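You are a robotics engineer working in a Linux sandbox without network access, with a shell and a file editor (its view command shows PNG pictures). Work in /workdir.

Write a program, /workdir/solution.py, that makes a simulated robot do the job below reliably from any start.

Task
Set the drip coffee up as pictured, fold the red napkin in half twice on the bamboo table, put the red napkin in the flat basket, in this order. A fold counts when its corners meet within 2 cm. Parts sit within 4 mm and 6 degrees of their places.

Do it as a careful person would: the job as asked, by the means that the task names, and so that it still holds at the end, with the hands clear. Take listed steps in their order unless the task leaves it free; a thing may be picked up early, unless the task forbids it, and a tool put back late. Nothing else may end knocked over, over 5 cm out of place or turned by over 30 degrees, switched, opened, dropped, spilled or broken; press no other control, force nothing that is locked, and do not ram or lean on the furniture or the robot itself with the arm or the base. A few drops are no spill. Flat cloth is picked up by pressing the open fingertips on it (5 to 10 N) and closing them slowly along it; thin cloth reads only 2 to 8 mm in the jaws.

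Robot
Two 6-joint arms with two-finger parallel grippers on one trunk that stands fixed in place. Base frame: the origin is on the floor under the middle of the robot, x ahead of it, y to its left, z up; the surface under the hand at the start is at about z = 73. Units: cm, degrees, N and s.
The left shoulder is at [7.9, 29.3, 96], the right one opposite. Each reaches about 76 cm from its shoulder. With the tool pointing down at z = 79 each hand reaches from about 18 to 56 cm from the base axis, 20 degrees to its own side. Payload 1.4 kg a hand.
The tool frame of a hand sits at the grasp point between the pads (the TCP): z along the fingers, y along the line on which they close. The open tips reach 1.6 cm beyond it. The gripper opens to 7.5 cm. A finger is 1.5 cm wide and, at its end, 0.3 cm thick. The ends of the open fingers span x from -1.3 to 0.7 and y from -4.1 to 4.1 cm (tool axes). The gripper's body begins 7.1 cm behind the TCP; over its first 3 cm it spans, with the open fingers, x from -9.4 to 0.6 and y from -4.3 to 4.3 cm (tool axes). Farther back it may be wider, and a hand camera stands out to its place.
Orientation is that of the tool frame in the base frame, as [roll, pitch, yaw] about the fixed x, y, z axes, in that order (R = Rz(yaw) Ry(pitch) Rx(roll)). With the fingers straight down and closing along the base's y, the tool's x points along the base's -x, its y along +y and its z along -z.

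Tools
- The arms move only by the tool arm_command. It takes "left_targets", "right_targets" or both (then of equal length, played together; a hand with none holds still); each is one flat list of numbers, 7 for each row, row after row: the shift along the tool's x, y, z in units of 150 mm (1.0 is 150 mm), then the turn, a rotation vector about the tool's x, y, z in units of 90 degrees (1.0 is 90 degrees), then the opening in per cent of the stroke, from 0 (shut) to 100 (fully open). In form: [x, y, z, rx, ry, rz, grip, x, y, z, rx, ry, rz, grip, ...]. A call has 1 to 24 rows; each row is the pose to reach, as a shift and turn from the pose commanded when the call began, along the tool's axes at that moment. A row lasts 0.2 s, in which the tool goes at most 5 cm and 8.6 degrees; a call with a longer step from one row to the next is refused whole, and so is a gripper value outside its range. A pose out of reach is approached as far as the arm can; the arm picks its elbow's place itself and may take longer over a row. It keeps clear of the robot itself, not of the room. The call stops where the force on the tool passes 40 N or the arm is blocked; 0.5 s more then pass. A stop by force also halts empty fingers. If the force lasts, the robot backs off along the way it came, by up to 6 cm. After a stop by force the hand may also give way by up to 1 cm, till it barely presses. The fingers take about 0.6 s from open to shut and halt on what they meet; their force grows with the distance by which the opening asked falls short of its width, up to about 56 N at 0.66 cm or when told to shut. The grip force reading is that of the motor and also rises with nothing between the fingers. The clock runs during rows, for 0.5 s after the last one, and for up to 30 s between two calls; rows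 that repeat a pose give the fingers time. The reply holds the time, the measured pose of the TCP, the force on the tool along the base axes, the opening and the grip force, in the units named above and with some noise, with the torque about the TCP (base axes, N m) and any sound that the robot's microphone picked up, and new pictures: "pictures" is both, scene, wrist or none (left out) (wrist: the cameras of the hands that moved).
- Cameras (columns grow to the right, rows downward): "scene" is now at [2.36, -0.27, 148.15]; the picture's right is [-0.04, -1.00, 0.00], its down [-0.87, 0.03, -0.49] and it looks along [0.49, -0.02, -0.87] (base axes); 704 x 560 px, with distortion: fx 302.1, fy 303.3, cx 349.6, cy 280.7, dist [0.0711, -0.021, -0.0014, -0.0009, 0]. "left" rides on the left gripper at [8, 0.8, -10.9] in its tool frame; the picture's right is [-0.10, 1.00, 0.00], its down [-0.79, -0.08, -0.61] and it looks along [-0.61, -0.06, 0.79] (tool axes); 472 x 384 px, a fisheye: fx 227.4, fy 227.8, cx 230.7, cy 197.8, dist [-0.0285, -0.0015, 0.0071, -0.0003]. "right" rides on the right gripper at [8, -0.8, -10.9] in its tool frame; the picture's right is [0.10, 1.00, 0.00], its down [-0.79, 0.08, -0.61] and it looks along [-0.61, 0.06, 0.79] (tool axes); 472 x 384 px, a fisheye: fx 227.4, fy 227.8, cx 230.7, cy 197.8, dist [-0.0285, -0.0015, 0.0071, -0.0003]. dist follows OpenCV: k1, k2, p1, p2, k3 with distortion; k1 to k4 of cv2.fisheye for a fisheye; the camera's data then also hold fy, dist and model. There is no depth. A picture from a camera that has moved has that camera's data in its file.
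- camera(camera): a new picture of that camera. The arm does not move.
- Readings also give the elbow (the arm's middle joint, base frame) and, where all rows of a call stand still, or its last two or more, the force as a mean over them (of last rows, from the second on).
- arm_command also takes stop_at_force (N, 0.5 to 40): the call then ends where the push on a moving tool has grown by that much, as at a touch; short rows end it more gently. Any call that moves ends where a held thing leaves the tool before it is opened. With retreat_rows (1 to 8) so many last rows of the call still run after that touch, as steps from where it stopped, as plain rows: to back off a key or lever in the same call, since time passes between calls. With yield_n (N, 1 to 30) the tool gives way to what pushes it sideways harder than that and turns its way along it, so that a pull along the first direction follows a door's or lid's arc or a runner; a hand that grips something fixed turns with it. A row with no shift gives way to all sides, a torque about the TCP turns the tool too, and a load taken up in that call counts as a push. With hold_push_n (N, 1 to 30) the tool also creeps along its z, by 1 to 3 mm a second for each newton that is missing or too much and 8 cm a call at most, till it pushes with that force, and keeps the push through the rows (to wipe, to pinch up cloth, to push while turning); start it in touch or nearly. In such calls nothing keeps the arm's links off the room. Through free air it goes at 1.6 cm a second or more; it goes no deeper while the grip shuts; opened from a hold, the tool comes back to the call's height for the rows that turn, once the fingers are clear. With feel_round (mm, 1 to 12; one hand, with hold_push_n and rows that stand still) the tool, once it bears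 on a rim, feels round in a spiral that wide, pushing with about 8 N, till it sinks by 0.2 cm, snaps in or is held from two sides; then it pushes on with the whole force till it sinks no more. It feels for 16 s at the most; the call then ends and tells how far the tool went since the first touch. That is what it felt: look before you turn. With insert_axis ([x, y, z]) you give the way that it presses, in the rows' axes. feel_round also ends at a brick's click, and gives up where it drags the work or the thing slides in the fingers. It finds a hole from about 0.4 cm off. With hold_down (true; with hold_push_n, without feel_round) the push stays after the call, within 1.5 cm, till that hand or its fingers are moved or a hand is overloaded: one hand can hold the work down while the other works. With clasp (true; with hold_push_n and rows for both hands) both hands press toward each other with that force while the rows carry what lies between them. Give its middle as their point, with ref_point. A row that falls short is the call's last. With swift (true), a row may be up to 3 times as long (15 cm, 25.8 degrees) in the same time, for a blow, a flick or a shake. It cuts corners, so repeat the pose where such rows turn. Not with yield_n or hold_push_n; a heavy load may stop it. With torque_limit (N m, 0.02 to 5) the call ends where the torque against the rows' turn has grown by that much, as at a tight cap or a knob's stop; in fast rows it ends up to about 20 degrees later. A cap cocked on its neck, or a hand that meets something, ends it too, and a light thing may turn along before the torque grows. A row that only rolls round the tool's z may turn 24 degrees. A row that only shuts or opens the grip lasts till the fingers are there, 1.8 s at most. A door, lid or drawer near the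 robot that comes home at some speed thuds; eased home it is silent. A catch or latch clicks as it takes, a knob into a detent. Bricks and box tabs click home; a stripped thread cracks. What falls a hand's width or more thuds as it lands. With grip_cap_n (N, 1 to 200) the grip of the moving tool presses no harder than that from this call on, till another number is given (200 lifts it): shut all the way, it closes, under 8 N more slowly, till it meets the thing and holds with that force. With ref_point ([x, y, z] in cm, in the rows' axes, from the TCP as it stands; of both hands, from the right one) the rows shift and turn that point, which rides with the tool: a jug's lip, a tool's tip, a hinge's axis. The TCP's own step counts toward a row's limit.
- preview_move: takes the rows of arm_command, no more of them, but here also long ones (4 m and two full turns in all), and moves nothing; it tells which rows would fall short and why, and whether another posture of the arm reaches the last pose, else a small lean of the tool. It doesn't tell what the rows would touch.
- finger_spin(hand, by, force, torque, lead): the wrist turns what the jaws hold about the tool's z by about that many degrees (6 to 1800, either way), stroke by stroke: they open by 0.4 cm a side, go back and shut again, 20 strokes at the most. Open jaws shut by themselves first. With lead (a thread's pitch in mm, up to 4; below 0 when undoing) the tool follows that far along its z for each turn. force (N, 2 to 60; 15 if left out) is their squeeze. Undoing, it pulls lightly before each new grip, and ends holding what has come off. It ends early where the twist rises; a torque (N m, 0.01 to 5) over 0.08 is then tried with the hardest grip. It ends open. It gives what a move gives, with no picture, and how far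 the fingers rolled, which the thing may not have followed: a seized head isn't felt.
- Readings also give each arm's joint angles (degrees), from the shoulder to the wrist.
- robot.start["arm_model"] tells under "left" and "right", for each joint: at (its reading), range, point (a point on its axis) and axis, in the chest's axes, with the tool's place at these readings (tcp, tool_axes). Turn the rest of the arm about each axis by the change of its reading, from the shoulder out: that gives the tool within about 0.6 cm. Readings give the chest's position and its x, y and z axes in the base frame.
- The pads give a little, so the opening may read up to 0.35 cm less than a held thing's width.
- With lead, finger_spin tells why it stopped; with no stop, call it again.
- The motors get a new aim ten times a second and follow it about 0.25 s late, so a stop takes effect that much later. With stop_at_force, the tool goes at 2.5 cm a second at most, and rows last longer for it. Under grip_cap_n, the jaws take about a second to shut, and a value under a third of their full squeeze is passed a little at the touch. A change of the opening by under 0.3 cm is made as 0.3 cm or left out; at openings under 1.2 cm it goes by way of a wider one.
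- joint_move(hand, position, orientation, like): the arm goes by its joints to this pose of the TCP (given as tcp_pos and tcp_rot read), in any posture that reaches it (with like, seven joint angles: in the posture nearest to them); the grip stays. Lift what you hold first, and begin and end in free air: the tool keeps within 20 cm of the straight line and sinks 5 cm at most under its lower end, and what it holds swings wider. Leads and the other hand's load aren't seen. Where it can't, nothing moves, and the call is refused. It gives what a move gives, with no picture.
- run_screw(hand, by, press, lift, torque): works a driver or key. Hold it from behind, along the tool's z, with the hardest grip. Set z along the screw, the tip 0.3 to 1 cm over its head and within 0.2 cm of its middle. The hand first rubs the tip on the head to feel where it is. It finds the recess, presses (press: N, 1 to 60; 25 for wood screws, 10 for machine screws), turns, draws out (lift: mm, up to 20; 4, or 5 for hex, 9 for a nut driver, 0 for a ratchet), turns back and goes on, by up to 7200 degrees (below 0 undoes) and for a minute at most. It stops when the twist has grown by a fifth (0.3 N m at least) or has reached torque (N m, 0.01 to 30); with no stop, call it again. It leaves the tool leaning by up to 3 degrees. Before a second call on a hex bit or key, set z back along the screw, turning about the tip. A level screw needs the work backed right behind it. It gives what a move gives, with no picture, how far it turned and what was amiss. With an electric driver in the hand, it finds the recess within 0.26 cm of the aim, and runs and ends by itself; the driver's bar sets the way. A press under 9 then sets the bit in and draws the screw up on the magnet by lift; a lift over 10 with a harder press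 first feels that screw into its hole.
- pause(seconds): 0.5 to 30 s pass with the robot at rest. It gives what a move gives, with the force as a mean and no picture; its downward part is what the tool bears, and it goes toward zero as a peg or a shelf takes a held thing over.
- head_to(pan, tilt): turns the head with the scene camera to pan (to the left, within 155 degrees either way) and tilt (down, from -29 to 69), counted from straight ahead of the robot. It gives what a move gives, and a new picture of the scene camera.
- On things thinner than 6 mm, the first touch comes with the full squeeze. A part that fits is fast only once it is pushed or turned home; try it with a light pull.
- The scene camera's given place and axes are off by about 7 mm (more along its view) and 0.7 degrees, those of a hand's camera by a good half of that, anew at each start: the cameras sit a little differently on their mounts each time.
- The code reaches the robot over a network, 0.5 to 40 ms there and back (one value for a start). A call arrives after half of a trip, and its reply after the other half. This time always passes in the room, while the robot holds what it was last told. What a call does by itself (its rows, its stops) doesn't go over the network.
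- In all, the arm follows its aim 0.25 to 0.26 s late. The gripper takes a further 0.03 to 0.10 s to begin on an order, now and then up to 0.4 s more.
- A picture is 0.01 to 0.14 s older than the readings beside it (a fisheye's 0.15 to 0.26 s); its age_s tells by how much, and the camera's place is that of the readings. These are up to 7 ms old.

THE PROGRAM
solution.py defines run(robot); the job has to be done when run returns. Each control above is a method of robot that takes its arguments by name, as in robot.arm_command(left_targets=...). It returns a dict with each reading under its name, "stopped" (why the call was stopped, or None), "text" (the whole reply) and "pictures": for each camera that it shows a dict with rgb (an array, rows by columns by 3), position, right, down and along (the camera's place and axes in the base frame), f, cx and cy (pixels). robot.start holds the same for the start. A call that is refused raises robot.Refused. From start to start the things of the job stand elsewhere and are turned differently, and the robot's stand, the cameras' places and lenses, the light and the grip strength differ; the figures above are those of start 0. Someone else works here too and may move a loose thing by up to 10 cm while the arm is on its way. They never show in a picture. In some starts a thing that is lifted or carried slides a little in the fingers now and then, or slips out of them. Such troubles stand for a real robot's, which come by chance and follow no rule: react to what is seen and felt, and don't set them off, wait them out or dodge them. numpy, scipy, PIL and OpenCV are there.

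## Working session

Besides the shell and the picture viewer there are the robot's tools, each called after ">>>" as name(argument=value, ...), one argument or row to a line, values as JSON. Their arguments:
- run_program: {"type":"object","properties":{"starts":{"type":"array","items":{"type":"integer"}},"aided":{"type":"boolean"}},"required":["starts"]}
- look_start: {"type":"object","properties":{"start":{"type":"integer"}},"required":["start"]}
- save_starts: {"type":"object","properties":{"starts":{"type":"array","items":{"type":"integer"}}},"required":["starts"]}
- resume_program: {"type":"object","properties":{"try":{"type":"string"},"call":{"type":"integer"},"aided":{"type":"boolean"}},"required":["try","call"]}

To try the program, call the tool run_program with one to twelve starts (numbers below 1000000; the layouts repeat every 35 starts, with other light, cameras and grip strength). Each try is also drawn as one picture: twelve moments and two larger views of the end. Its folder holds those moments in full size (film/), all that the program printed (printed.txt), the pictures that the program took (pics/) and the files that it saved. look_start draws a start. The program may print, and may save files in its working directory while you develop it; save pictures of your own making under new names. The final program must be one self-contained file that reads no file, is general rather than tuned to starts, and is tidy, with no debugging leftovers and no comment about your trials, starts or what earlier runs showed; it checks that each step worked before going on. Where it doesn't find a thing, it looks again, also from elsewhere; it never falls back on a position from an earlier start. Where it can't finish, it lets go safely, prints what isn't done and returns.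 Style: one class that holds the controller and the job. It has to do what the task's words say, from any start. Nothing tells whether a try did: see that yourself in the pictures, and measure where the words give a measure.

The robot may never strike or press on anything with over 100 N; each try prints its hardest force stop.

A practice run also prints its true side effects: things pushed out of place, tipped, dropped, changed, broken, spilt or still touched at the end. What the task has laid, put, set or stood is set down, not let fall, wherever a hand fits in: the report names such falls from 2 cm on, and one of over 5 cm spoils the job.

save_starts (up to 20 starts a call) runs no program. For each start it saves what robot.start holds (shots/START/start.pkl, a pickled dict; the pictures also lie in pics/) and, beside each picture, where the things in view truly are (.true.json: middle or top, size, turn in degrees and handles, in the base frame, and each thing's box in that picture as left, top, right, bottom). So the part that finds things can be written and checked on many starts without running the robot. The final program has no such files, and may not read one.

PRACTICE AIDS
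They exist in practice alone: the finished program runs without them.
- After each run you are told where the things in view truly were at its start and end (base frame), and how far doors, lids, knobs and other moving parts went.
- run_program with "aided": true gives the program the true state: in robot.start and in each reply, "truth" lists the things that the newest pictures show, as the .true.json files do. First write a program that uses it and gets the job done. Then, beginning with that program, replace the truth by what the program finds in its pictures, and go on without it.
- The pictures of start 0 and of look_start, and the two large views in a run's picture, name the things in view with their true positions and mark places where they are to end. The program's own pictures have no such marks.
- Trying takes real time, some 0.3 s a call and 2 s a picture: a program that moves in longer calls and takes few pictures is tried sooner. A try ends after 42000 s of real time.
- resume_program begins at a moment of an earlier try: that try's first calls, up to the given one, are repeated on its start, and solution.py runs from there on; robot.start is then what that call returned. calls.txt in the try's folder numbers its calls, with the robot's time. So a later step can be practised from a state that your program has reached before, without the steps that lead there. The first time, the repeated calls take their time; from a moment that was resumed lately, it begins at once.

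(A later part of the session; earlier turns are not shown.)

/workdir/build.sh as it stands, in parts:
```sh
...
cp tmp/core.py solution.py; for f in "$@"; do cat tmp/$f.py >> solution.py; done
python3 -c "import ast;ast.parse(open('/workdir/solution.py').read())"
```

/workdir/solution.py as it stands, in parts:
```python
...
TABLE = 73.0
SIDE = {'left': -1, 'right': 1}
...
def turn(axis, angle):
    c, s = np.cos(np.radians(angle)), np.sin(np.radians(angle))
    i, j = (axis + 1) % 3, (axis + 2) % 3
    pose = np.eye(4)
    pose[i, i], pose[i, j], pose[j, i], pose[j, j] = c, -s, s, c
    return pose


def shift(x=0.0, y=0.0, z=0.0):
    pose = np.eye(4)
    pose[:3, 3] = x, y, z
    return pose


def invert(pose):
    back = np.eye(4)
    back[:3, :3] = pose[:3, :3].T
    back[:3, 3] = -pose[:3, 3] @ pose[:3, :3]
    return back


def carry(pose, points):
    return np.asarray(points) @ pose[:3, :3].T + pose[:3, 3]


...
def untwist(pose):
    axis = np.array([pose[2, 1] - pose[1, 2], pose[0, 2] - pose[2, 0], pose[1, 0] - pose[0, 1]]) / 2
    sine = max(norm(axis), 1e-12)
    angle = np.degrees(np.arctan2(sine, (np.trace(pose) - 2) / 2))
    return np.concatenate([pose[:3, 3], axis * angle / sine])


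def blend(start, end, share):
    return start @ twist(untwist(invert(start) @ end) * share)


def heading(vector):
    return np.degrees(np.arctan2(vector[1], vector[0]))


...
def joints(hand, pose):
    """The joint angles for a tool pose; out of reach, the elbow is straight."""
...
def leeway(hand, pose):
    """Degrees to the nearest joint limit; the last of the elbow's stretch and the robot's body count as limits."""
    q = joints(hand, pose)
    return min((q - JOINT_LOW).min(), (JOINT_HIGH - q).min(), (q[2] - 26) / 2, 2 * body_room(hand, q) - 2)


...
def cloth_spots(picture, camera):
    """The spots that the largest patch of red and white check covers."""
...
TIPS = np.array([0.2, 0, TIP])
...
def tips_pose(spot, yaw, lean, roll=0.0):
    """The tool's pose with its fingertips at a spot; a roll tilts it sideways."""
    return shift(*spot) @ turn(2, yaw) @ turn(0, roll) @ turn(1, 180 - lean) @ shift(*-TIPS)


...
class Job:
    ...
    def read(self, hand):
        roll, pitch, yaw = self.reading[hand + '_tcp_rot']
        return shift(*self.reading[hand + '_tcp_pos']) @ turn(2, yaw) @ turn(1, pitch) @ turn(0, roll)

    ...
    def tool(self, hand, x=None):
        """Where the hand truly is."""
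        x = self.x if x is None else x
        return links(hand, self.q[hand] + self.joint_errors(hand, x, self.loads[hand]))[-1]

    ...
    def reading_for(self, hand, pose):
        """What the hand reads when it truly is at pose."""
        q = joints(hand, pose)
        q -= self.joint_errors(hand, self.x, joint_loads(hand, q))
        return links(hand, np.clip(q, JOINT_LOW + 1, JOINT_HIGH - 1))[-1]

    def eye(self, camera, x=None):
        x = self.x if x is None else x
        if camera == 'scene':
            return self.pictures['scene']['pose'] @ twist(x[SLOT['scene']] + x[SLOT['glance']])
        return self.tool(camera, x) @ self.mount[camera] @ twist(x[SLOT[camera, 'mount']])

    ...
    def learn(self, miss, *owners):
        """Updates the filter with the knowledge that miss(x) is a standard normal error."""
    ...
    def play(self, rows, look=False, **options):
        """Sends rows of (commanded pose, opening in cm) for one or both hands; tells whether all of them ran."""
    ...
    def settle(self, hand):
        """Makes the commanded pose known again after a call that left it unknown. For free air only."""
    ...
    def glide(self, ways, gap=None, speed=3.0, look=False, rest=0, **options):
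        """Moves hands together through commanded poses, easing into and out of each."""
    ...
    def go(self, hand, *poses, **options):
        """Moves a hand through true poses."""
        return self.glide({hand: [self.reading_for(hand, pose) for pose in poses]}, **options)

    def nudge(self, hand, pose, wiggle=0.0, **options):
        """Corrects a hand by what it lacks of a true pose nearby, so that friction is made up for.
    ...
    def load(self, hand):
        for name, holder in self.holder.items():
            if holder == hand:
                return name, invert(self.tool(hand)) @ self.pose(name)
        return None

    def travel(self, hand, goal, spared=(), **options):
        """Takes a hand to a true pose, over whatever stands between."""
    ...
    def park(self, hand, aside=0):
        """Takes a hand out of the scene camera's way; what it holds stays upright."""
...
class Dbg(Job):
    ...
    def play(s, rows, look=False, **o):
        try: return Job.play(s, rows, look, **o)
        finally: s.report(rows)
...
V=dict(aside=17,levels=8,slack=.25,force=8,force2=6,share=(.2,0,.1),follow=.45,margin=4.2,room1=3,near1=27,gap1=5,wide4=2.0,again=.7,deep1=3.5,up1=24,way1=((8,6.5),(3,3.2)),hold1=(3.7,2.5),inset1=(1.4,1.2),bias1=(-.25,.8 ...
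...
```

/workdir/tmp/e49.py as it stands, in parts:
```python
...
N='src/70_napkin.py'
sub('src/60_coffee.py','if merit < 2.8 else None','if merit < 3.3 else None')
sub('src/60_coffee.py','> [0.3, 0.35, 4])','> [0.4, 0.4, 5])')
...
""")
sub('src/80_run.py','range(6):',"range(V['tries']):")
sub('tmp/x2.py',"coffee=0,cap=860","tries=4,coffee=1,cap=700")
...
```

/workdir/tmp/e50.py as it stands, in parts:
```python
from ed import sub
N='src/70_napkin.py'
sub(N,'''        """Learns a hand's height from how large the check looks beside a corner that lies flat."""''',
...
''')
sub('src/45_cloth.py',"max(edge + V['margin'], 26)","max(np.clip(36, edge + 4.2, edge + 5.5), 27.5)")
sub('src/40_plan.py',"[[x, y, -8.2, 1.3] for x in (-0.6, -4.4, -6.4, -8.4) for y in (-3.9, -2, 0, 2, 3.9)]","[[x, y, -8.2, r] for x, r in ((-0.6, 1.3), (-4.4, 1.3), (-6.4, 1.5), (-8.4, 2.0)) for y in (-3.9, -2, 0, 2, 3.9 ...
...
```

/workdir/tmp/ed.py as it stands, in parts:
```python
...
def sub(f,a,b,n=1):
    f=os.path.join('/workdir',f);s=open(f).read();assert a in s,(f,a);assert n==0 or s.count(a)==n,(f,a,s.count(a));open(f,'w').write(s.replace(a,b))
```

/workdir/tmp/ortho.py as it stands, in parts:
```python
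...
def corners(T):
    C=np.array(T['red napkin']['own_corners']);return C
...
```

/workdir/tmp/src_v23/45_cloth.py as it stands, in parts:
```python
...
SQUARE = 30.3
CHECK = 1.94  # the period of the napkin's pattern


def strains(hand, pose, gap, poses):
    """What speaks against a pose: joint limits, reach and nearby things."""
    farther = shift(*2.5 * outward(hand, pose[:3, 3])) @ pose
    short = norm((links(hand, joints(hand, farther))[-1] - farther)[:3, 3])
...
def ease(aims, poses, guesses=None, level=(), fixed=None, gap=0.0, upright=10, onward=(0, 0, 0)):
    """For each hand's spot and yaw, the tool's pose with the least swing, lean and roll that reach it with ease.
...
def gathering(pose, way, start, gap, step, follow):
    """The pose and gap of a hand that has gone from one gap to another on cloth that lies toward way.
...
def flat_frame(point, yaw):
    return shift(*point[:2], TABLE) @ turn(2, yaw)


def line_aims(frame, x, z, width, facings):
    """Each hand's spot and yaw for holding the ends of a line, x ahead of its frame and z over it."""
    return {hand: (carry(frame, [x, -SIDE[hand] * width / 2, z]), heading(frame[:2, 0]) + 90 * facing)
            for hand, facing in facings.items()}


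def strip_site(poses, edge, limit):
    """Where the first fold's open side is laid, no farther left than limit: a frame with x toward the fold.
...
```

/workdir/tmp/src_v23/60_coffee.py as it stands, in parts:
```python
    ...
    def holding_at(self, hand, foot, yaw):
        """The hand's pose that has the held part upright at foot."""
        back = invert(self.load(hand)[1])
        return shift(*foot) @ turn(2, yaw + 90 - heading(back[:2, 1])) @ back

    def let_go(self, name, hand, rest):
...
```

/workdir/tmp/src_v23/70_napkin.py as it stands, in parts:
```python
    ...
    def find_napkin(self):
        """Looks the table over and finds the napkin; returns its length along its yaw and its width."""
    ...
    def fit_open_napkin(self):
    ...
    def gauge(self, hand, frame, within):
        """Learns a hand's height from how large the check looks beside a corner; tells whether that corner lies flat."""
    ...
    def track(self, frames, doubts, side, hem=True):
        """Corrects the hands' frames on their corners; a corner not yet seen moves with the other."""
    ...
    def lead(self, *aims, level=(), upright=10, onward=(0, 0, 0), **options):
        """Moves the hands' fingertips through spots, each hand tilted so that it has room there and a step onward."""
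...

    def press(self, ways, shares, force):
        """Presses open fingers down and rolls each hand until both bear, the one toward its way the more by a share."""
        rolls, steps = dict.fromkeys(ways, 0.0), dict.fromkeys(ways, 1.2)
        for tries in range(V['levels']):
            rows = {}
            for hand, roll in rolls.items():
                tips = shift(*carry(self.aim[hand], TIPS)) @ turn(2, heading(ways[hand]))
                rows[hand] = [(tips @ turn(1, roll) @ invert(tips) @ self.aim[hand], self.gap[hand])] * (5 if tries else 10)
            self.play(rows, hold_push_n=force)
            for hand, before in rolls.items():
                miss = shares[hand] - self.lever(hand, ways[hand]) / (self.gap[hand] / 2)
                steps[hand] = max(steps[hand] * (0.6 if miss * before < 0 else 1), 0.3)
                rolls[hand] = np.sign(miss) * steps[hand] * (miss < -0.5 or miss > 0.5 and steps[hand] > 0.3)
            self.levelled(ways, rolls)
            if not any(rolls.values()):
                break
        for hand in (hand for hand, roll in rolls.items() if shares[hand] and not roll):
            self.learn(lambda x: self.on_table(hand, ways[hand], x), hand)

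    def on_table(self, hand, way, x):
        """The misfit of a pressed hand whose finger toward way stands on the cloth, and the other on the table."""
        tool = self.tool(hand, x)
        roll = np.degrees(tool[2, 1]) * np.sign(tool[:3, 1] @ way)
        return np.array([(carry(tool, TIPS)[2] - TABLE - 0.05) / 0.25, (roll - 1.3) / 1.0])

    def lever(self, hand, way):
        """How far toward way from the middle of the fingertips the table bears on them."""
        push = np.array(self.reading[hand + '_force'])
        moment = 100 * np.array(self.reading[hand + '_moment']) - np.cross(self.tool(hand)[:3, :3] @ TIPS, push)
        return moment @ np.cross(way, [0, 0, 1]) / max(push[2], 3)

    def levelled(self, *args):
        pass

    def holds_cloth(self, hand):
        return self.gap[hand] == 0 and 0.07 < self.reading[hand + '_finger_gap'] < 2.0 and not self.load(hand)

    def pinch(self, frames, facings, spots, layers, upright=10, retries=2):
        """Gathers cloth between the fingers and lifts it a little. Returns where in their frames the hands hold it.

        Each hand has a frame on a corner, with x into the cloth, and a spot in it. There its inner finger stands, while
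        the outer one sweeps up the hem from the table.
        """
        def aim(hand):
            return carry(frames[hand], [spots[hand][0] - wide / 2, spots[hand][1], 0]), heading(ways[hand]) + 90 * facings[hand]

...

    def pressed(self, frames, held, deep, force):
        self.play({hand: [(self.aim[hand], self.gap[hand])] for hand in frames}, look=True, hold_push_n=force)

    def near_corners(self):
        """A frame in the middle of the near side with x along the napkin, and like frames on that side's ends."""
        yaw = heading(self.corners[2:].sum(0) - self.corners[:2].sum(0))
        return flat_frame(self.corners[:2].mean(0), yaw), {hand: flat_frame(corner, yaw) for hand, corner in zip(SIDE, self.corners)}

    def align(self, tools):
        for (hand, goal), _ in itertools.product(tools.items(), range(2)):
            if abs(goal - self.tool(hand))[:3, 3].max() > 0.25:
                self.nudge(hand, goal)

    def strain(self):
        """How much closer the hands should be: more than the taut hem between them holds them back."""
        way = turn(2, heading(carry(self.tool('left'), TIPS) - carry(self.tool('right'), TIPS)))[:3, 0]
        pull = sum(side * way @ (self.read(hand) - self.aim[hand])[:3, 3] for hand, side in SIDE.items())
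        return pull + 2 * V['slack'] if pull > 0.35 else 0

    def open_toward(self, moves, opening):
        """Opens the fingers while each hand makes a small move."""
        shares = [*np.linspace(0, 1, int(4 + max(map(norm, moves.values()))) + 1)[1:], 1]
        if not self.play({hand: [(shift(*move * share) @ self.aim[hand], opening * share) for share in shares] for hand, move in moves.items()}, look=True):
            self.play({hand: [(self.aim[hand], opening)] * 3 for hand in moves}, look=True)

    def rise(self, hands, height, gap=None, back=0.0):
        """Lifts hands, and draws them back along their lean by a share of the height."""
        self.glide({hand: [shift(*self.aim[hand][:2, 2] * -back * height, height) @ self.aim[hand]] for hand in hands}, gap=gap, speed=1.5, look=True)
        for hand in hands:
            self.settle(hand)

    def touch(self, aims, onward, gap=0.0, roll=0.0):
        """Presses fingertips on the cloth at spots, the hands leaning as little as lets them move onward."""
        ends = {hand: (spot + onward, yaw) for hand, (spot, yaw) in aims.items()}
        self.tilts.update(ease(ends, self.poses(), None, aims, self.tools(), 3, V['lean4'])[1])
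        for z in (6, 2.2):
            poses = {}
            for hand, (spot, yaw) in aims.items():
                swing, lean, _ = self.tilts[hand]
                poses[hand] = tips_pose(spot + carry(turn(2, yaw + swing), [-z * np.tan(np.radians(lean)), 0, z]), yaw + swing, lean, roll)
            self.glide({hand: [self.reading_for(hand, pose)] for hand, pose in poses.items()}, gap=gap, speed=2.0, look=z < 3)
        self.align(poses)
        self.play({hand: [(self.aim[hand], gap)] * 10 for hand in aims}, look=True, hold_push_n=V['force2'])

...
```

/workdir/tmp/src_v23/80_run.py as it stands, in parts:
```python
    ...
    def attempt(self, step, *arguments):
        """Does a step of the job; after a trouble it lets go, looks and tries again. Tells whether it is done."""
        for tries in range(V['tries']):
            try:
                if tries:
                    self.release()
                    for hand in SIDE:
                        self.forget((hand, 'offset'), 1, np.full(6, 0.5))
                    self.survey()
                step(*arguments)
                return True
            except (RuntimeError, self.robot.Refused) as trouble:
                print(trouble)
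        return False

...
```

```bash
cd /workdir && cat > tmp/tidy1.py <<'E'
from ed import sub
import re
N='src/70_napkin.py'
sub('src/45_cloth.py','''CHECK = 1.94  # the period of the napkin's pattern
''','''CHECK = 1.94  # the period of the napkin's pattern
PINCH_FORCE, SLIDE_FORCE = 8, 6
# A pinch of so many layers: how far in from the hem the inner finger stands, the opening, the extra share
# of the push that this finger bears, and how much lower the outer one sweeps.
PINCHES = {1: (3.5, 5.0, 0.2, 0.0), 2: (3.5, 5.0, 0.0, 0.2), 4: (2.0, 4.0, 0.1, 0.45)}
''')
sub(N,"for tries in range(V['levels']):","for tries in range(8):")
sub(N,"            self.levelled(ways, rolls)\n","")
sub(N,'''    def levelled(self, *args):
        pass

''','')
sub(N,'''    def pressed(self, frames, held, deep, force):
        self.play({hand: [(self.aim[hand], self.gap[hand])] for hand in frames}, look=True, hold_push_n=force)

''','')
s=open('/workdir/'+N).read()
a=s.index('    def press(self, ways');b=s.index('    def on_table')
s=s[:a]+'''    def press(self, ways, share, force):
        """Presses open fingers down and rolls each hand until both bear, the one toward its way the more by a share."""
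        rolls, steps = dict.fromkeys(ways, 0.0), dict.fromkeys(ways, 1.2)
        for tries in range(8):
            rows = {}
            for hand, roll in rolls.items():
                tips = shift(*carry(self.aim[hand], TIPS)) @ turn(2, heading(ways[hand]))
                rolled = tips @ turn(1, roll) @ invert(tips) @ self.aim[hand]
                rows[hand] = [(rolled, self.gap[hand])] * (5 if tries else 10)
            self.play(rows, hold_push_n=force)
            for hand, before in rolls.items():
                miss = share - self.lever(hand, ways[hand]) / (self.gap[hand] / 2)
                steps[hand] = max(steps[hand] * (0.6 if miss * before < 0 else 1), 0.3)
                rolls[hand] = np.sign(miss) * steps[hand] * (miss < -0.5 or miss > 0.5 and steps[hand] > 0.3)
            if not any(rolls.values()):
                break
        for hand in (hand for hand, roll in rolls.items() if share and not roll):
            self.learn(lambda x: self.on_table(hand, ways[hand], x), hand)

'''+s[b:]
a=s.index('    def pinch(self');b=s.index('    def near_corners')
s=s[:a]+'''    def pinch(self, frames, facings, insets, layers, upright=10, retries=2):
        """Gathers cloth between the fingers and lifts it a little. Returns how far along y the hands hold it.

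        Each hand has a frame on a hem, with x into the cloth, and pinches at an inset along its y. The inner finger
        stands on the cloth while the outer one sweeps up the hem from the table.
        """
        def aim(hand):
            return carry(frames[hand], [deep - wide / 2, insets[hand], 0]), heading(ways[hand]) + 90 * facings[hand]

        def over(hand, z):
            (spot, yaw), (swing, lean, _) = aim(hand), self.tilts[hand]
            spot = spot + carry(turn(2, yaw + swing), [-z * np.tan(np.radians(lean)) - 0.012 * lean, 0, z])
            return tips_pose(spot, yaw + swing, lean, -(1 + 0.8 * layers) * facings[hand])

        def tilt(guesses):
            aims = {hand: aim(hand) for hand in frames}
            self.tilts.update(ease(aims, self.poses(), guesses, frames, self.tools(), wide, upright)[1])

        def closing(hand, start, gap):
            pose, gap = gathering(self.aim[hand], ways[hand], start, gap, lower, 0.45)
            creep = (layers == 2) * (0.42 + 1.68 * np.tan(np.radians(self.tilts[hand][1]))) * (start - gap) / wide
            return shift(*carry(turn(2, aim(hand)[1]), [-creep, 0, 0])) @ pose, gap

        (deep, wide, share, lower), height = PINCHES[layers], 0.5 * layers - 0.3
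        ways, doubts = {hand: frame[:3, 0] for hand, frame in frames.items()}, dict.fromkeys(frames, min(3 + layers, 5))
        tilt(None)
        for hand in frames:
            self.travel(hand, over(hand, 9), gap=wide, look=True)
        for z in (height + 4, height + 1):
            self.track(frames, doubts, 1, layers < 4)
            tilt(self.tilts)
            self.glide({hand: [self.reading_for(hand, over(hand, z))] for hand in frames}, speed=2.0, look=True)
        self.anchor.pop('napkin', None)
        self.track(frames, doubts, 1, layers < 4)
        if max(doubts.values()) >= 6:
            raise RuntimeError("the napkin's hem is not where it was")
        for hand, _ in itertools.product(frames, range(2)):
            if norm((over(hand, height + 0.7) - self.tool(hand))[:2, 3]) > 0.2:
                self.nudge(hand, over(hand, height + 0.7))
        held = {hand: insets[hand] + carry(self.tool(hand) - over(hand, height + 0.7), TIPS) @ frame[:3, 1]
                for hand, frame in frames.items()}
        self.press(ways, share, PINCH_FORCE)
        for _ in range(4):
            starts = {hand: self.reading[hand + '_finger_gap'] for hand in frames}
            steps = [*np.linspace(1, 0, int(max(starts.values()) / 0.35) + 2)[1:], 0, 0]
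            rows = {hand: [closing(hand, start, start * step) for step in steps] for hand, start in starts.items()}
            if self.play(rows, look=True, hold_push_n=PINCH_FORCE):
                break
        self.rise(frames, 3, 0)
        empty = {hand: frame for hand, frame in frames.items() if not self.holds_cloth(hand)}
        if empty and not retries:
            raise RuntimeError('the fingers did not catch the napkin')
        return held | self.pinch(empty, facings, insets, layers, upright, retries - 1) if empty else held

'''+s[b:]
a=s.index('    def near_corners')
s=s[:a]+'''    def near_corners(self):
        """A frame in the middle of the near side with x along the napkin, and like frames on that side's ends."""
        yaw = heading(self.corners[2:].sum(0) - self.corners[:2].sum(0))
        ends = {hand: flat_frame(corner, yaw) for hand, corner in zip(SIDE, self.corners)}
        return flat_frame(self.corners[:2].mean(0), yaw), ends

    def align(self, tools):
        for (hand, goal), _ in itertools.product(tools.items(), range(2)):
            if abs(goal - self.tool(hand))[:3, 3].max() > 0.25:
                self.nudge(hand, goal)

    def strain(self):
        """How much closer the hands should be: more than the taut hem between them holds them back."""
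        way = turn(2, heading(carry(self.tool('left') - self.tool('right'), TIPS)))[:3, 0]
        pull = sum(side * way @ (self.read(hand) - self.aim[hand])[:3, 3] for hand, side in SIDE.items())
        return pull + 0.5 if pull > 0.35 else 0

    def open_toward(self, moves, gap):
        """Opens the fingers while each hand makes a small move."""
        shares = [*np.linspace(0, 1, int(5 + max(map(norm, moves.values()))))[1:], 1]
        rows = {hand: [(shift(*move * share) @ self.aim[hand], gap * share) for share in shares]
                for hand, move in moves.items()}
        if not self.play(rows, look=True):
            self.play({hand: [(self.aim[hand], gap)] * 3 for hand in moves}, look=True)

    def rise(self, hands, height, gap=None, back=0.0):
        """Lifts hands, and draws them back along their lean by a share of the height."""
        ways = {hand: [shift(*self.aim[hand][:2, 2] * -back * height, height) @ self.aim[hand]] for hand in hands}
        self.glide(ways, gap=gap, speed=1.5, look=True)
        for hand in hands:
            self.settle(hand)

    def retire(self, hands, height, leaving=None):
        """Takes hands up off the cloth, and then those that are leaving toward their own sides."""
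        self.rise(hands, height, back=0.5)
        aims = {}
        for hand in leaving or hands:
            spot, yaw = carry(self.tool(hand), TIPS), heading(-self.tool(hand)[:2, 0])
            aims[hand] = np.array([0.55 * spot[0] + 16, spot[1] - 17 * SIDE[hand], TABLE + 17]), 0.6 * yaw
        self.lead(aims)

    def touch(self, aims, onward, gap=0.0, roll=0.0):
        """Presses fingertips on the cloth at spots, the hands leaning as little as lets them move onward."""
        ends = {hand: (spot + onward, yaw) for hand, (spot, yaw) in aims.items()}
        self.tilts.update(ease(ends, self.poses(), None, aims, self.tools(), 3, 4)[1])
        for z in (6, 2.2):
            poses = {}
            for hand, (spot, yaw) in aims.items():
                swing, lean, _ = self.tilts[hand]
                above = spot + carry(turn(2, yaw + swing), [-z * np.tan(np.radians(lean)), 0, z])
                poses[hand] = tips_pose(above, yaw + swing, lean, roll)
            self.glide({hand: [self.reading_for(hand, poses[hand])] for hand in aims}, gap=gap, speed=2.0, look=z < 3)
        self.align(poses)
        self.play({hand: [(self.aim[hand], gap)] * 10 for hand in aims}, look=True, hold_push_n=SLIDE_FORCE)

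    def smooth(self, corner, facing):
        """Strokes a creased hem flat toward a corner, a frame with x into the cloth.

        One finger of the left hand holds the cloth down while the other, a little higher, opens over the hem.
        """
        way, start, end, lift = corner[:3, 0], 1.3, 7.4, 0.2
        aim = carry(corner, [end - 0.5 - start / 2, 1.6 * facing, 0]), heading(way) + 90 * facing
        self.touch({'left': aim}, -3 * way, start, facing * np.degrees(lift / (start + 0.3)))
        gaps = np.minimum(np.arange(start + 0.4, end + 0.8, 0.4), end)
        rows = [gathering(self.aim['left'], way, start, gap, -lift, 0.55) for gap in gaps]
        self.play({'left': rows}, look=True, hold_push_n=SLIDE_FORCE)

    def draw_back(self, facings, width, room):
        """Slides the napkin under shut fingers from the table's edge and the trunk, until its near hem has room."""
        start = self.near_corners()[0]
        way = start[:3, 0] * (max(self.edge + room, 27) - self.corners[:2, 0].min())
        if way[0] > 1.5:
            self.anchor.pop('napkin', None)
            for hand, pose in ease(line_aims(start, 11, 12, width + 4, facings), self.poses())[0].items():
                self.travel(hand, pose, gap=0)
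            self.touch(line_aims(start, 13, 0, width, facings), way)
            self.glide({hand: [shift(*way) @ self.aim[hand]] for hand in facings}, speed=0.8, hold_push_n=SLIDE_FORCE)
            self.rise(facings, 8)
            self.corners += way

    def first_fold(self):
        """Lifts the napkin by its near corners, lays its lower half down and the upper half back on it."""
        def aims(frame, x, z):
            return line_aims(frame, x, z, width, facings)

        def over(x, z):
            """The hands over the lower corners, short of them by the cloth that their fingers have gathered."""
            short = {'left': (3.7 + 0.07 * max(self.tilts['left'][1] - 29, 0), -0.25), 'right': (2.5, 0.85)}
            return {hand: (carry(ends[hand], [x + along, held[hand] + aside, z]), heading(site[:2, 0]) + 90)
                    for hand, (along, aside) in short.items()}

        self.fit_open_napkin()
        self.draw_back({'left': -0.5, 'right': 0.5}, 22, 3.5)
        facings, site = {'left': 1, 'right': 1}, strip_site(self.poses(), self.edge, self.corners[:, 1].max())
        start, frames = self.near_corners()
        lean = ease(line_aims(site, 4, 3, 27.5, facings), self.poses(), None, SIDE)[1]['left'][1]
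        held = self.pinch(frames, facings, {'left': -1.4, 'right': 1.2}, 1, np.clip(lean - 5, 10, 24))
        width, hang = norm(self.corners[0] - self.corners[1]) + held['left'] - held['right'], SQUARE - 2.6
        self.lead(aims(start, 4, 6), aims(start, 7, 17), aims(start, 9, hang + 2), speed=2.0, look=True)
        swing = (blend(start @ shift(9), site @ shift(-2), share) for share in (0.25, 0.5, 0.75, 1))
        self.lead(*(aims(frame, 0, hang + 2) for frame in swing), speed=2.0, look=True)
        for tries in range(3):
            if tries:
                self.lead(aims(site, 10, hang - 10), aims(site, -2, hang + 2), speed=2.0)
            self.lead(*(aims(site, x, hang - down) for x, down in ((3.5, 3), (10, 10), (17, 17))), speed=1.5, look=True)
            ends = {hand: site @ shift(y=-SIDE[hand] * SQUARE / 2) for hand in SIDE}
            doubts, flat = dict.fromkeys(SIDE, 6), False
            for x, z in ((8, 6.5), (3, 3.2)):
                self.track(ends, doubts, 1)
                self.lead(over(x, z), level=SIDE if z < 5 else (), speed=1.5, look=True)
                doubts['left'] = max(doubts['left'], 4)
                flat |= self.gauge('left', ends['left'], doubts['left'])
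            if flat:
                break
        self.track(ends, doubts, 1)
        self.lead(over(0, 2), level=SIDE, speed=1.5, look=True)
        self.track(ends, doubts, 1)
        ends = {hand: end @ shift(y=SIDE[hand] * self.strain() / 2) for hand, end in ends.items()}
        self.align(self.lead(over(0, 2), level=SIDE, speed=1.0))
        self.open_toward(dict.fromkeys(SIDE, -0.9 * site[:3, 0]), 3)
        self.retire(SIDE, 6, ['right'])
        self.park('right')
        self.yaw = heading(site[:2, 1])
        self.flatten({'left': ends['right'] @ turn(2, 90)})

    def flatten(self, frames):
        """Strokes along the crease that a pinch has left at the strip's near open corner."""
        doubts = {'left': 4}
        for z in (9, 5):
            aims = {'left': (carry(frames['left'], [3, -1.5, z]), heading(frames['left'][:2, 0]) - 90)}
            self.travel('left', ease(aims, self.poses(), None, SIDE, self.tools())[0]['left'], gap=5, look=True)
            self.track(frames, doubts, 1)
        self.smooth(frames['left'], -1)
        self.rise(['left'], 7)

    def take_open_corner(self, frame):
        """Pinches the strip's two loose layers. Where the jaws feel too much or too little, it lays them flat again."""
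        frames = {'left': frame}
        for spare in reversed(range(5)):
            held = self.pinch(frames, {'left': -1}, {'left': -1.0}, 2, 8)
            gap, force = self.reading['left_finger_gap'], self.reading['left_finger_force']
            if gap < 0.5 and (gap + 0.002 * force > 0.26 or not spare):
                return held
            self.open_toward({'left': -0.9 * frame[:3, 0]}, 3)
            self.rise(['left'], 6)
            self.flatten(frames)
        raise RuntimeError("the fingers did not catch both of the napkin's layers")

    def shortfall(self, corner, length):
        """How much nearer than length the fold lies to a corner in the left hand's last picture."""
        x, y, _ = carry(invert(corner), cloth_spots(self.pictures['left'], self.eye('left'))).T
        beside = x[(y > 1.5) & (y < 4)]
        return length - np.quantile(beside, 0.996) if len(beside) > 300 else 0

    def second_fold(self):
        """Lifts the strip's near end over to its far end, and lays it again where the fold is not in the middle."""
        def over(x, z, hands=SIDE):
            return {hand: (carry(ends[hand], [short - x, wide * (hand == 'right') - held[hand] + 0.5, z]),
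                           heading(way) + 90 * facings[hand]) for hand in hands}

        def follow():
            """Keeps track of the far corner, which the upper half may drag along; tells how far it has gone ahead."""
            before, doubts['left'] = ends['left'], max(doubts['left'], 2.5)
            self.track(ends, doubts, -1)
            ends['right'] = ends['left']
            return way @ (ends['left'] - before)[:3, 3]

        facings = {'left': -1, 'right': 1}
        self.draw_back({'left': -0.5}, 0, 4.4)
        start, frames = self.near_corners()
        way, held = start[:3, 0], self.take_open_corner(frames['left'])
        self.go('left', tips_pose([*carry(self.tool('left'), TIPS)[:2], TABLE + 1.3], heading(way) - 90, 44), speed=2.0)
        held |= self.pinch({'right': frames['right']}, facings, {'right': 1.2}, 2, 20)
        back = max(self.corners[2:, 0].mean() - max(47, self.edge + 18), 0)
        ends, doubts = dict.fromkeys(SIDE, flat_frame(self.corners[3] - back * way, heading(way) + 180)), {'left': 7}
        short, wide, style = 3.5, 13.5, dict(level=['left'], upright=4, onward=1.5 * way, speed=1.5, look=True)
        self.lead(over(short - 24.8, 6), speed=1.5, look=True)
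        wide -= self.strain()
        self.lead(over(short - 20.8, 10), over(short - 14.3, 11), **style)
        follow()
        descent = LANDING
        for spare in reversed(range(3)):
            beyond = 0
            for x, z, length, weight in descent:
                wide -= self.strain()
                self.lead(over(x, z), **style)
                dragged = follow() > 0.7
                beyond += weight and weight * self.shortfall(ends['left'], length)
            if not spare or not dragged and abs(beyond) < 0.5:
                break
            short = np.clip(short + np.clip(1.3 * beyond, -1.5, 1.8), 2.0, 5.6)
            descent = LANDING[1 if dragged or beyond > 0 else 2:]
        wide -= self.strain()
        self.align(self.lead(over(0, 1.6, ['right']), **style))
        self.open_toward({'right': 1.5 * way}, 3)
        self.retire(['right'], 7)
        self.align(self.lead(over(0, 1.1, ['left']), **{**style, 'upright': 6}))
        self.open_toward({'left': 1.2 * way + [0, 0, 0.3]}, 3.5)
        self.rise(['left'], 6)
        self.smooth(ends['left'], 1)
        self.retire(['left'], 7)

    def fold(self):
        """Folds the napkin until its outline is that of four layers."""
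        for _ in range(3):
            length, width = self.find_napkin()
            if max(length, width) < 21:
                return
            if length < 26 or 21 < width < 26:
                break
            (self.first_fold if width > 21 else self.second_fold)()
        raise RuntimeError('the napkin does not lie fit for folding')

    def swivel(self, start, end):
        """Slides and turns the folded napkin from one frame to another under the left hand's open fingertips."""
        def way(yaw, z=0.0):
            return [tips_pose(carry(frame, [0, 0, z]), heading(frame[:2, 0]) + yaw, 3) for frame in frames]

        def effort(yaw):
            return sum(norm(strains('left', pose, 7, poses)) + abs(joints('left', pose)[5]) / 100 for pose in way(yaw))

        poses, frames = self.poses(), [blend(start, end, share) for share in np.linspace(0, 1, 5)]
        yaw = min(range(-180, 180, 10), key=effort)
        self.travel('left', way(yaw, 7)[0], gap=7, look=True)
        self.go('left', way(yaw, 2.5)[0], speed=2.0)
        for before, *steps in (frames[:3], frames[2:]):
            self.press({'left': self.tool('left')[:3, 1] * [1, 1, 0]}, 0, SLIDE_FORCE)
            tools = (step @ invert(before) @ self.tool('left') for step in steps)
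            self.go('left', *tools, speed=1.3, look=True, hold_push_n=SLIDE_FORCE)
        self.retire(['left'], 7)
        self.yaw += 0.8 * untwist(invert(start) @ end)[5]

    def lane(self):
        """How far ahead the folded napkin passes between the table's edge and the server."""
        nearest = carry(self.pose('server'), [[x, y, 0] for x in (-6.4, 6.4) for y in (-4.7, 4.7)])[:, 0].min()
        return max(min(self.pose('basket')[0, 3], nearest - 12.5, 45), self.edge + 10)

    def line_up(self):
        """Brings the folded napkin into its lane, within the right hand's reach and with its last fold ahead."""
        x = self.lane()
        end = flat_frame([x, max(30 - np.sqrt(49 ** 2 - (x - 6) ** 2), -5)], 95)
        for _ in range(3):
            start = flat_frame(self.cloth.mean(0), self.yaw)
            if norm((end - start)[:3, 3]) < 5 and abs(untwist(invert(start) @ end)[5]) < 25:
                return
            self.swivel(start, end)
            self.find_napkin()

    def draw_into_basket(self):
        """Draws the folded napkin by the middle of its last fold over the table and the basket's rim."""
        def trail(frame, x, z):
            return {'right': (carry(frame, [x, 0, z]), heading(frame[:2, 0]) + 90)}

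        spine = self.near_corners()[0]
        self.pinch({'right': spine}, {'right': -1}, {'right': 0.5}, 4)
        start, basket = flat_frame(carry(self.tool('right'), TIPS), heading(spine[:2, 0]) + 180), self.pose('basket')
        end = flat_frame(basket[:3, 3], (heading(basket[:2, 0]) + 45) % 90 - 135)
        gate = flat_frame([self.lane(), min(end[1, 3] + 19, start[1, 3] - 3)], -90)
        across = carry(invert(end), gate[:3, 3])[1]
        rim = flat_frame(carry(end, [-10, 0.3 * across, 0]), heading(end[:2, 0]) - 1.5 * across)
        end = end @ shift(y=-0.1 * across)
        self.lead(trail(start, 2, 3.5), trail(gate, 0, 3.5), trail(rim, 0, 6), speed=1.2, look=True)
        self.lead(trail(end, -2, 6), trail(end, 6.3, 3.5), speed=1.2, look=True)
        self.align(self.lead(trail(end, 6.2, 2), level=['right'], speed=1.0, look=True))
        self.open_toward({'right': 0.6 * end[:3, 0]}, 3.2)
        self.rise(['right'], 8)
        self.yaw = heading(end[:2, 0]) + 180

    def share_in_basket(self):
        self.find_napkin()
        return np.mean(abs(carry(invert(self.pose('basket')), self.cloth)[:, :2]).max(1) < 11)

    def stow(self):
        if self.share_in_basket() < 0.1:
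            self.line_up()
            self.draw_into_basket()
        if self.share_in_basket() < 0.9:
            raise RuntimeError('the napkin does not lie in the basket')
'''
open('/workdir/'+N,'w').write(s)
sub('src/45_cloth.py','''0.1, 0.45)}
''','''0.1, 0.45)}
# The second fold's way down: how far the hands are along and up, how long the lower half then is if the corners
# are going to meet, and by how much they overshoot for each centimetre that it is shorter.
LANDING = [(-7, 7, 0, 0), (-2.8, 6, 0, 0), (-1.3, 3.4, 15.45, 0.7), (0, 1.6, 15.75, 0.5)]
''')
sub('src/80_run.py',"V['tries']","4")
sub('src/60_coffee.py','''        """The hand's pose that has the held part upright at foot."""
        back = invert(self.load(hand)[1])
        return shift(*foot) @ turn(2, yaw + 90 - heading(back[:2, 1])) @ back
''','''        """The hand's pose that has the held part at foot, as upright as the arm's reach allows."""
        back = invert(self.load(hand)[1])
        back = turn(2, 90 - heading(back[:2, 1])) @ back
        poses = [shift(*foot) @ turn(2, yaw) @ turn(1, -tilt) @ back for tilt in range(9)]
        return max(poses, key=lambda pose: min(leeway(hand, pose), 2))
''')
E
cd tmp && python3 tidy1.py && cd .. && ./build.sh && grep -n "V\[" solution.py; awk 'length>120' solution.py | wc -l; awk 'length>120 {print FILENAME": "FNR": "length}' src/*.py; wc solution.py
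```

```text
19
src/10_geom.py: 108: 121
src/35_search.py: 97: 125
src/40_plan.py: 19: 135
src/40_plan.py: 101: 127
src/40_plan.py: 127: 129
src/40_plan.py: 144: 123
src/40_plan.py: 150: 122
src/40_plan.py: 161: 125
src/40_plan.py: 198: 131
src/45_cloth.py: 21: 121
src/45_cloth.py: 28: 126
src/45_cloth.py: 32: 123
src/45_cloth.py: 39: 155
src/45_cloth.py: 82: 121
src/50_class.py: 20: 124
src/50_class.py: 235: 122
src/60_coffee.py: 30: 122
src/70_napkin.py: 26: 122
src/70_napkin.py: 51: 121
  1925  13168 102468 solution.py
```

```bash
cd /workdir; ls; wc -l src/*.py solution.py; cat build.sh; cat tmp/x2.py; cat tmp/vars.py; cat tmp/dbg.py
```

```text
build.sh
pics
runs
shots
solution.py
src
start0
tmp
   159 src/10_geom.py
    80 src/20_shapes.py
   233 src/30_vision.py
   108 src/35_search.py
   213 src/40_plan.py
    84 src/45_cloth.py
   355 src/50_class.py
   172 src/60_coffee.py
   461 src/70_napkin.py
    60 src/80_run.py
  1925 solution.py
  3850 total
#!/bin/bash
cd /workdir; cat src/[0-9]*.py > tmp/core.py
cp tmp/core.py solution.py; for f in "$@"; do cat tmp/$f.py >> solution.py; done
python3 -c "import ast;ast.parse(open('/workdir/solution.py').read())"

import os
K=os.getcwd().split('start')[-1]
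V=dict(aside=17,levels=8,slack=.25,force=8,force2=6,share=(.2,0,.1),follow=.45,margin=4.2,room1=3,near1=27,gap1=5,wide4=2.0,again=.7,deep1=3.5,up1=24,way1=((8,6.5),(3,3.2)),hold1=(3.7,2.5),inset1=(1.4,1.2),bias1=(-.25,.85),low1=2,thick=(0,.2,.45),wedge=.5,up4=6,open1=3,fore1=.9,drift=.7,wide2=13.5,up2=(8,20),up3=4,wait2=1.3,lean2=44,out2=.2,deep2=3.5,inset2=(1.0,1.2),far=47,land=2.9,low4=1.1,fore4=1.2,rise4=.3,open4=3.5,low2=1.6,way2=((-7,7),(-2.8,6),(-1.3,3.4)),open2=3,fore2=1.5,behind=6.9,past=.5,gap4=1.3,lift4=.2,follow4=.55,inset4=1.6,lean4=4,deep3=1.5,beyond=.6,fore3=1,low3=2,open3=3.5,lean5=3,gap5=7,stages=2,force5=6,speed5=1.3,lane=10.5,yaw5=95,gate=19,high4=3.5,high5=6,speed3=1.2,end3=5.7,tries=4,coffee=1,cap=700,stow=1)
V.update(VARS.get(int(K.split('_')[0]),{}))
def tc(s): return np.array(s.truth['red napkin']['own_corners'])
_obs=Dbg.observe
def obs(s,c,p):
    r=_obs(s,c,p)
    if 'red napkin' in s.truth and 'tea' in s.placed:
        C=tc(s);s.P('    NAP',s.nobs-1,c[0],*(C-[0,0,73]),s.truth['red napkin'].get('lies_open'))
    return r
Dbg.observe=obs
def spot(s,hand,frame,side,within):
    f=Job.spot_corner(s,hand,frame,side,within);s.P('    hem',hand[0],within,'from',frame[:2,3],'by',f);return f
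Dbg.spot_corner=spot
def pressed(s,frames,held,deep,force):
    Job.pressed(s,frames,held,deep,force)
    for h,f in frames.items():
        t=invert(f)@s.tool(h);s.P('@ pressed',h[0],'obs',s.nobs-1,'miss',held[h]-deep[h],'z %.2f'%carry(t,TIPS)[2],'roll %.1f'%(np.degrees(t[2,1])*np.sign(t[0,1])),s.tilts.get(h))
Dbg.pressed=pressed
Dbg.levelled=lambda s,w,r:s.P('@ level',*['%s %.2f F%.0f>%.1f'%(h[0],s.lever(h,w[h])/s.gap[h]*2,s.reading[h+'_force'][2],r[h]) for h in r])
_att=Job.attempt
def att(s,step,*a):
    if step.__name__=='begin': s.P(VARS.get(int(K.split('_')[0])))
    if not V['coffee'] and step.__name__ in('place','make_room'):
        if a: s.placed.append(a[0]);s.put(a[0],seat(a[0],s.poses()),[0]*6)
        return True
    if step.__name__=='stow' and not V['stow']: raise KeyboardInterrupt('end')
    if step.__name__=='fold' and not V['coffee']:
        for k in range(3):
            try: step();return True
            except RuntimeError as e:
                s.P('>>',e)
                if 'layers' not in str(e): break
        raise KeyboardInterrupt('end')
    if step.__name__=='stow' and V.get('once',1):
        try: step();return True
        except RuntimeError as e: s.P('>>',e);s.release();s.survey();return False
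    if step.__name__=='place' and getattr(s,'skip',0):
        s.placed.append(a[0]);s.missed.discard(a[0]);return True
    r=_att(s,step,*a)
    if not r: s.skip=1
    if not r: s.P('FAILED',step.__name__,*a)
    if a==('tea',): s.P('COFFEE DONE at call',s.n);pickle.dump(s.state(),open('coffee.pkl','wb'))
    if not r and step.__name__ in('place','make_room'):
        with contextlib.suppress(RuntimeError): s.release()
        if a: s.placed.append(a[0]);s.missed.discard(a[0])
        return True
    return r
Dbg.attempt=att
_note=Dbg.note
def note(s,r):
    _note(s,r)
    if r['clock']>(V['cap'] if V['coffee'] else 430): raise KeyboardInterrupt('cap')
Dbg.note=note
if not V['coffee']:
    def see(s,c,name): return None if name in s.placed else _see(s,c,name)
    _see=Dbg.see;Dbg.see=see
def _wrap(n):
    def f(s,*a):
        t=carry(s.tool('left'),TIPS);r=getattr(Job,n)(s,*a);s.P('@',n,'%.2f'%float(r),'obs',s.nobs-1,carry(s.tool('left'),TIPS)-t if n=='gauge' else '');return r
    setattr(Dbg,n,f)
for n in('gauge','overshoot','strain'): _wrap(n)

S=[1155+k for k in (4,1,2,3,5,7,9,11,13,17,26,30)]
VARS={s:dict(coffee=0) for i,s in enumerate(S)}


# ======== DEBUG WRAPPER (development only)
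import pickle, time, sys, traceback, copy
np.set_printoptions(precision=2, suppress=True, linewidth=220)
NM = {'server': 'coffee server', 'basket': 'flat basket', 'phin': 'phin cup', 'tea': 'small tea cup', 'pot': 'milk pot', 'lid': 'phin lid', 'press': 'phin press', 'tumbler': 'small tumbler'}
_fit = fit_edges
SHARES = []
def fit_edges(*a):
    r = _fit(*a); SHARES.append(r[1]); return r
class Dbg(Job):
    def __init__(s, robot):
        s.f = open('out.txt', 'w'); s.pk = open('log.pkl', 'wb'); s.truth = {}; s.n = 0; s.nobs = 0; s.t0 = time.time()
        Job.__init__(s, robot); s.take_truth(robot.start)
    def P(s, *a): print(*a, file=s.f, flush=True)
    def take_truth(s, r):
        for t in r.get('truth') or []: s.truth[t['name']] = t
    def where(s): return '>'.join(f.name for f in traceback.extract_stack() if f.name in Job.__dict__ and f.name not in ('run', 'note', 'play', 'glide', 'attempt', 'place', 'step', 'observe', 'go', 'fold', 'stow', 'glance'))[-60:]
    def state(s): return copy.deepcopy({k: v for k, v in s.__dict__.items() if k not in ('robot', 'f', 'pk', 'pictures', 'reading')} | {'reading': {k: v for k, v in s.reading.items() if k not in ('pictures', 'text')}})
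    def note(s, r):
        s.n += 1; s.take_truth(r); Job.note(s, r)
    def play(s, rows, look=False, **o):
        try: return Job.play(s, rows, look, **o)
        finally: s.report(rows)
    def report(s, rows):
        r = s.reading
        for h in rows:
            s.P('#%d t%.0f w%.0f' % (s.n, r['clock'], time.time() - s.t0), s.where(), h[0], len(rows[h]), s.tool(h)[:3, 3], 'lag', (s.read(h) - s.aim[h])[:3, 3], 'F', r[h + '_force'], 'gap', r[h + '_finger_gap'], r[h + '_finger_force'], (r['stopped'] or ''.join(str(v) for k, v in r.items() if 'out of reach' in k))[:90])
    def see(s, c, name):
        k = len(SHARES); r = Job.see(s, c, name)
        if SHARES[k:]: s.line += ' %s%s%s' % (name[:3], {True: ':', False: '!', None: '?'}[r], '/'.join('%d' % (100 * v) for v in SHARES[k:]))
        return r
    def observe(s, c, p):
        pickle.dump(dict(i=s.nobs, n=s.n, where=s.where(), cam=c, pic={k: v for k, v in p.items() if k != 'rgb'}, png=cv2.imencode('.png', p['rgb'])[1], state=s.state()), s.pk); s.pk.flush()
        s.line = ''; r = Job.observe(s, c, p); extra = ''
        for name in STACKING:
            if name in s.anchor and name not in s.placed and all(n in s.anchor for n in supports(name)):
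                d = s.pose(name)[:3, 3] - seat(name, s.poses())[:3, 3]; extra = ' | %s off %s tilt %.1f' % (name, d, s.off_seat(name)[2])
                sup = STACKING[name][0]
                if NM[name] in s.truth and NM[sup] in s.truth:
                    def mid(n): return carry(s.pose(n), [0, 0, {'server': .95}.get(n) or max(b[2] for b in BODIES[n]) / 2])
                    extra += ' ERR %s ttilt %s' % (mid(name) - mid(sup) - np.subtract(s.truth[NM[name]]['centre'], s.truth[NM[sup]]['centre']), s.truth[NM[name]].get('tilt'))
                break
        s.P('  obs%d' % s.nobs, c[0], s.line, extra); s.nobs += 1
        return r
def run(robot):
    j = Dbg(robot); import builtins
    def pr(*a, **k):
        if 'file' not in k: j.P('>>', *a)
        else: builtins.print(*a, **k)
    globals()['print'] = pr
    try: j.run()
    except (Exception, KeyboardInterrupt):
        j.P(traceback.format_exc()); print(traceback.format_exc()[-100:])
    j.P('END', j.n, time.process_time())
```

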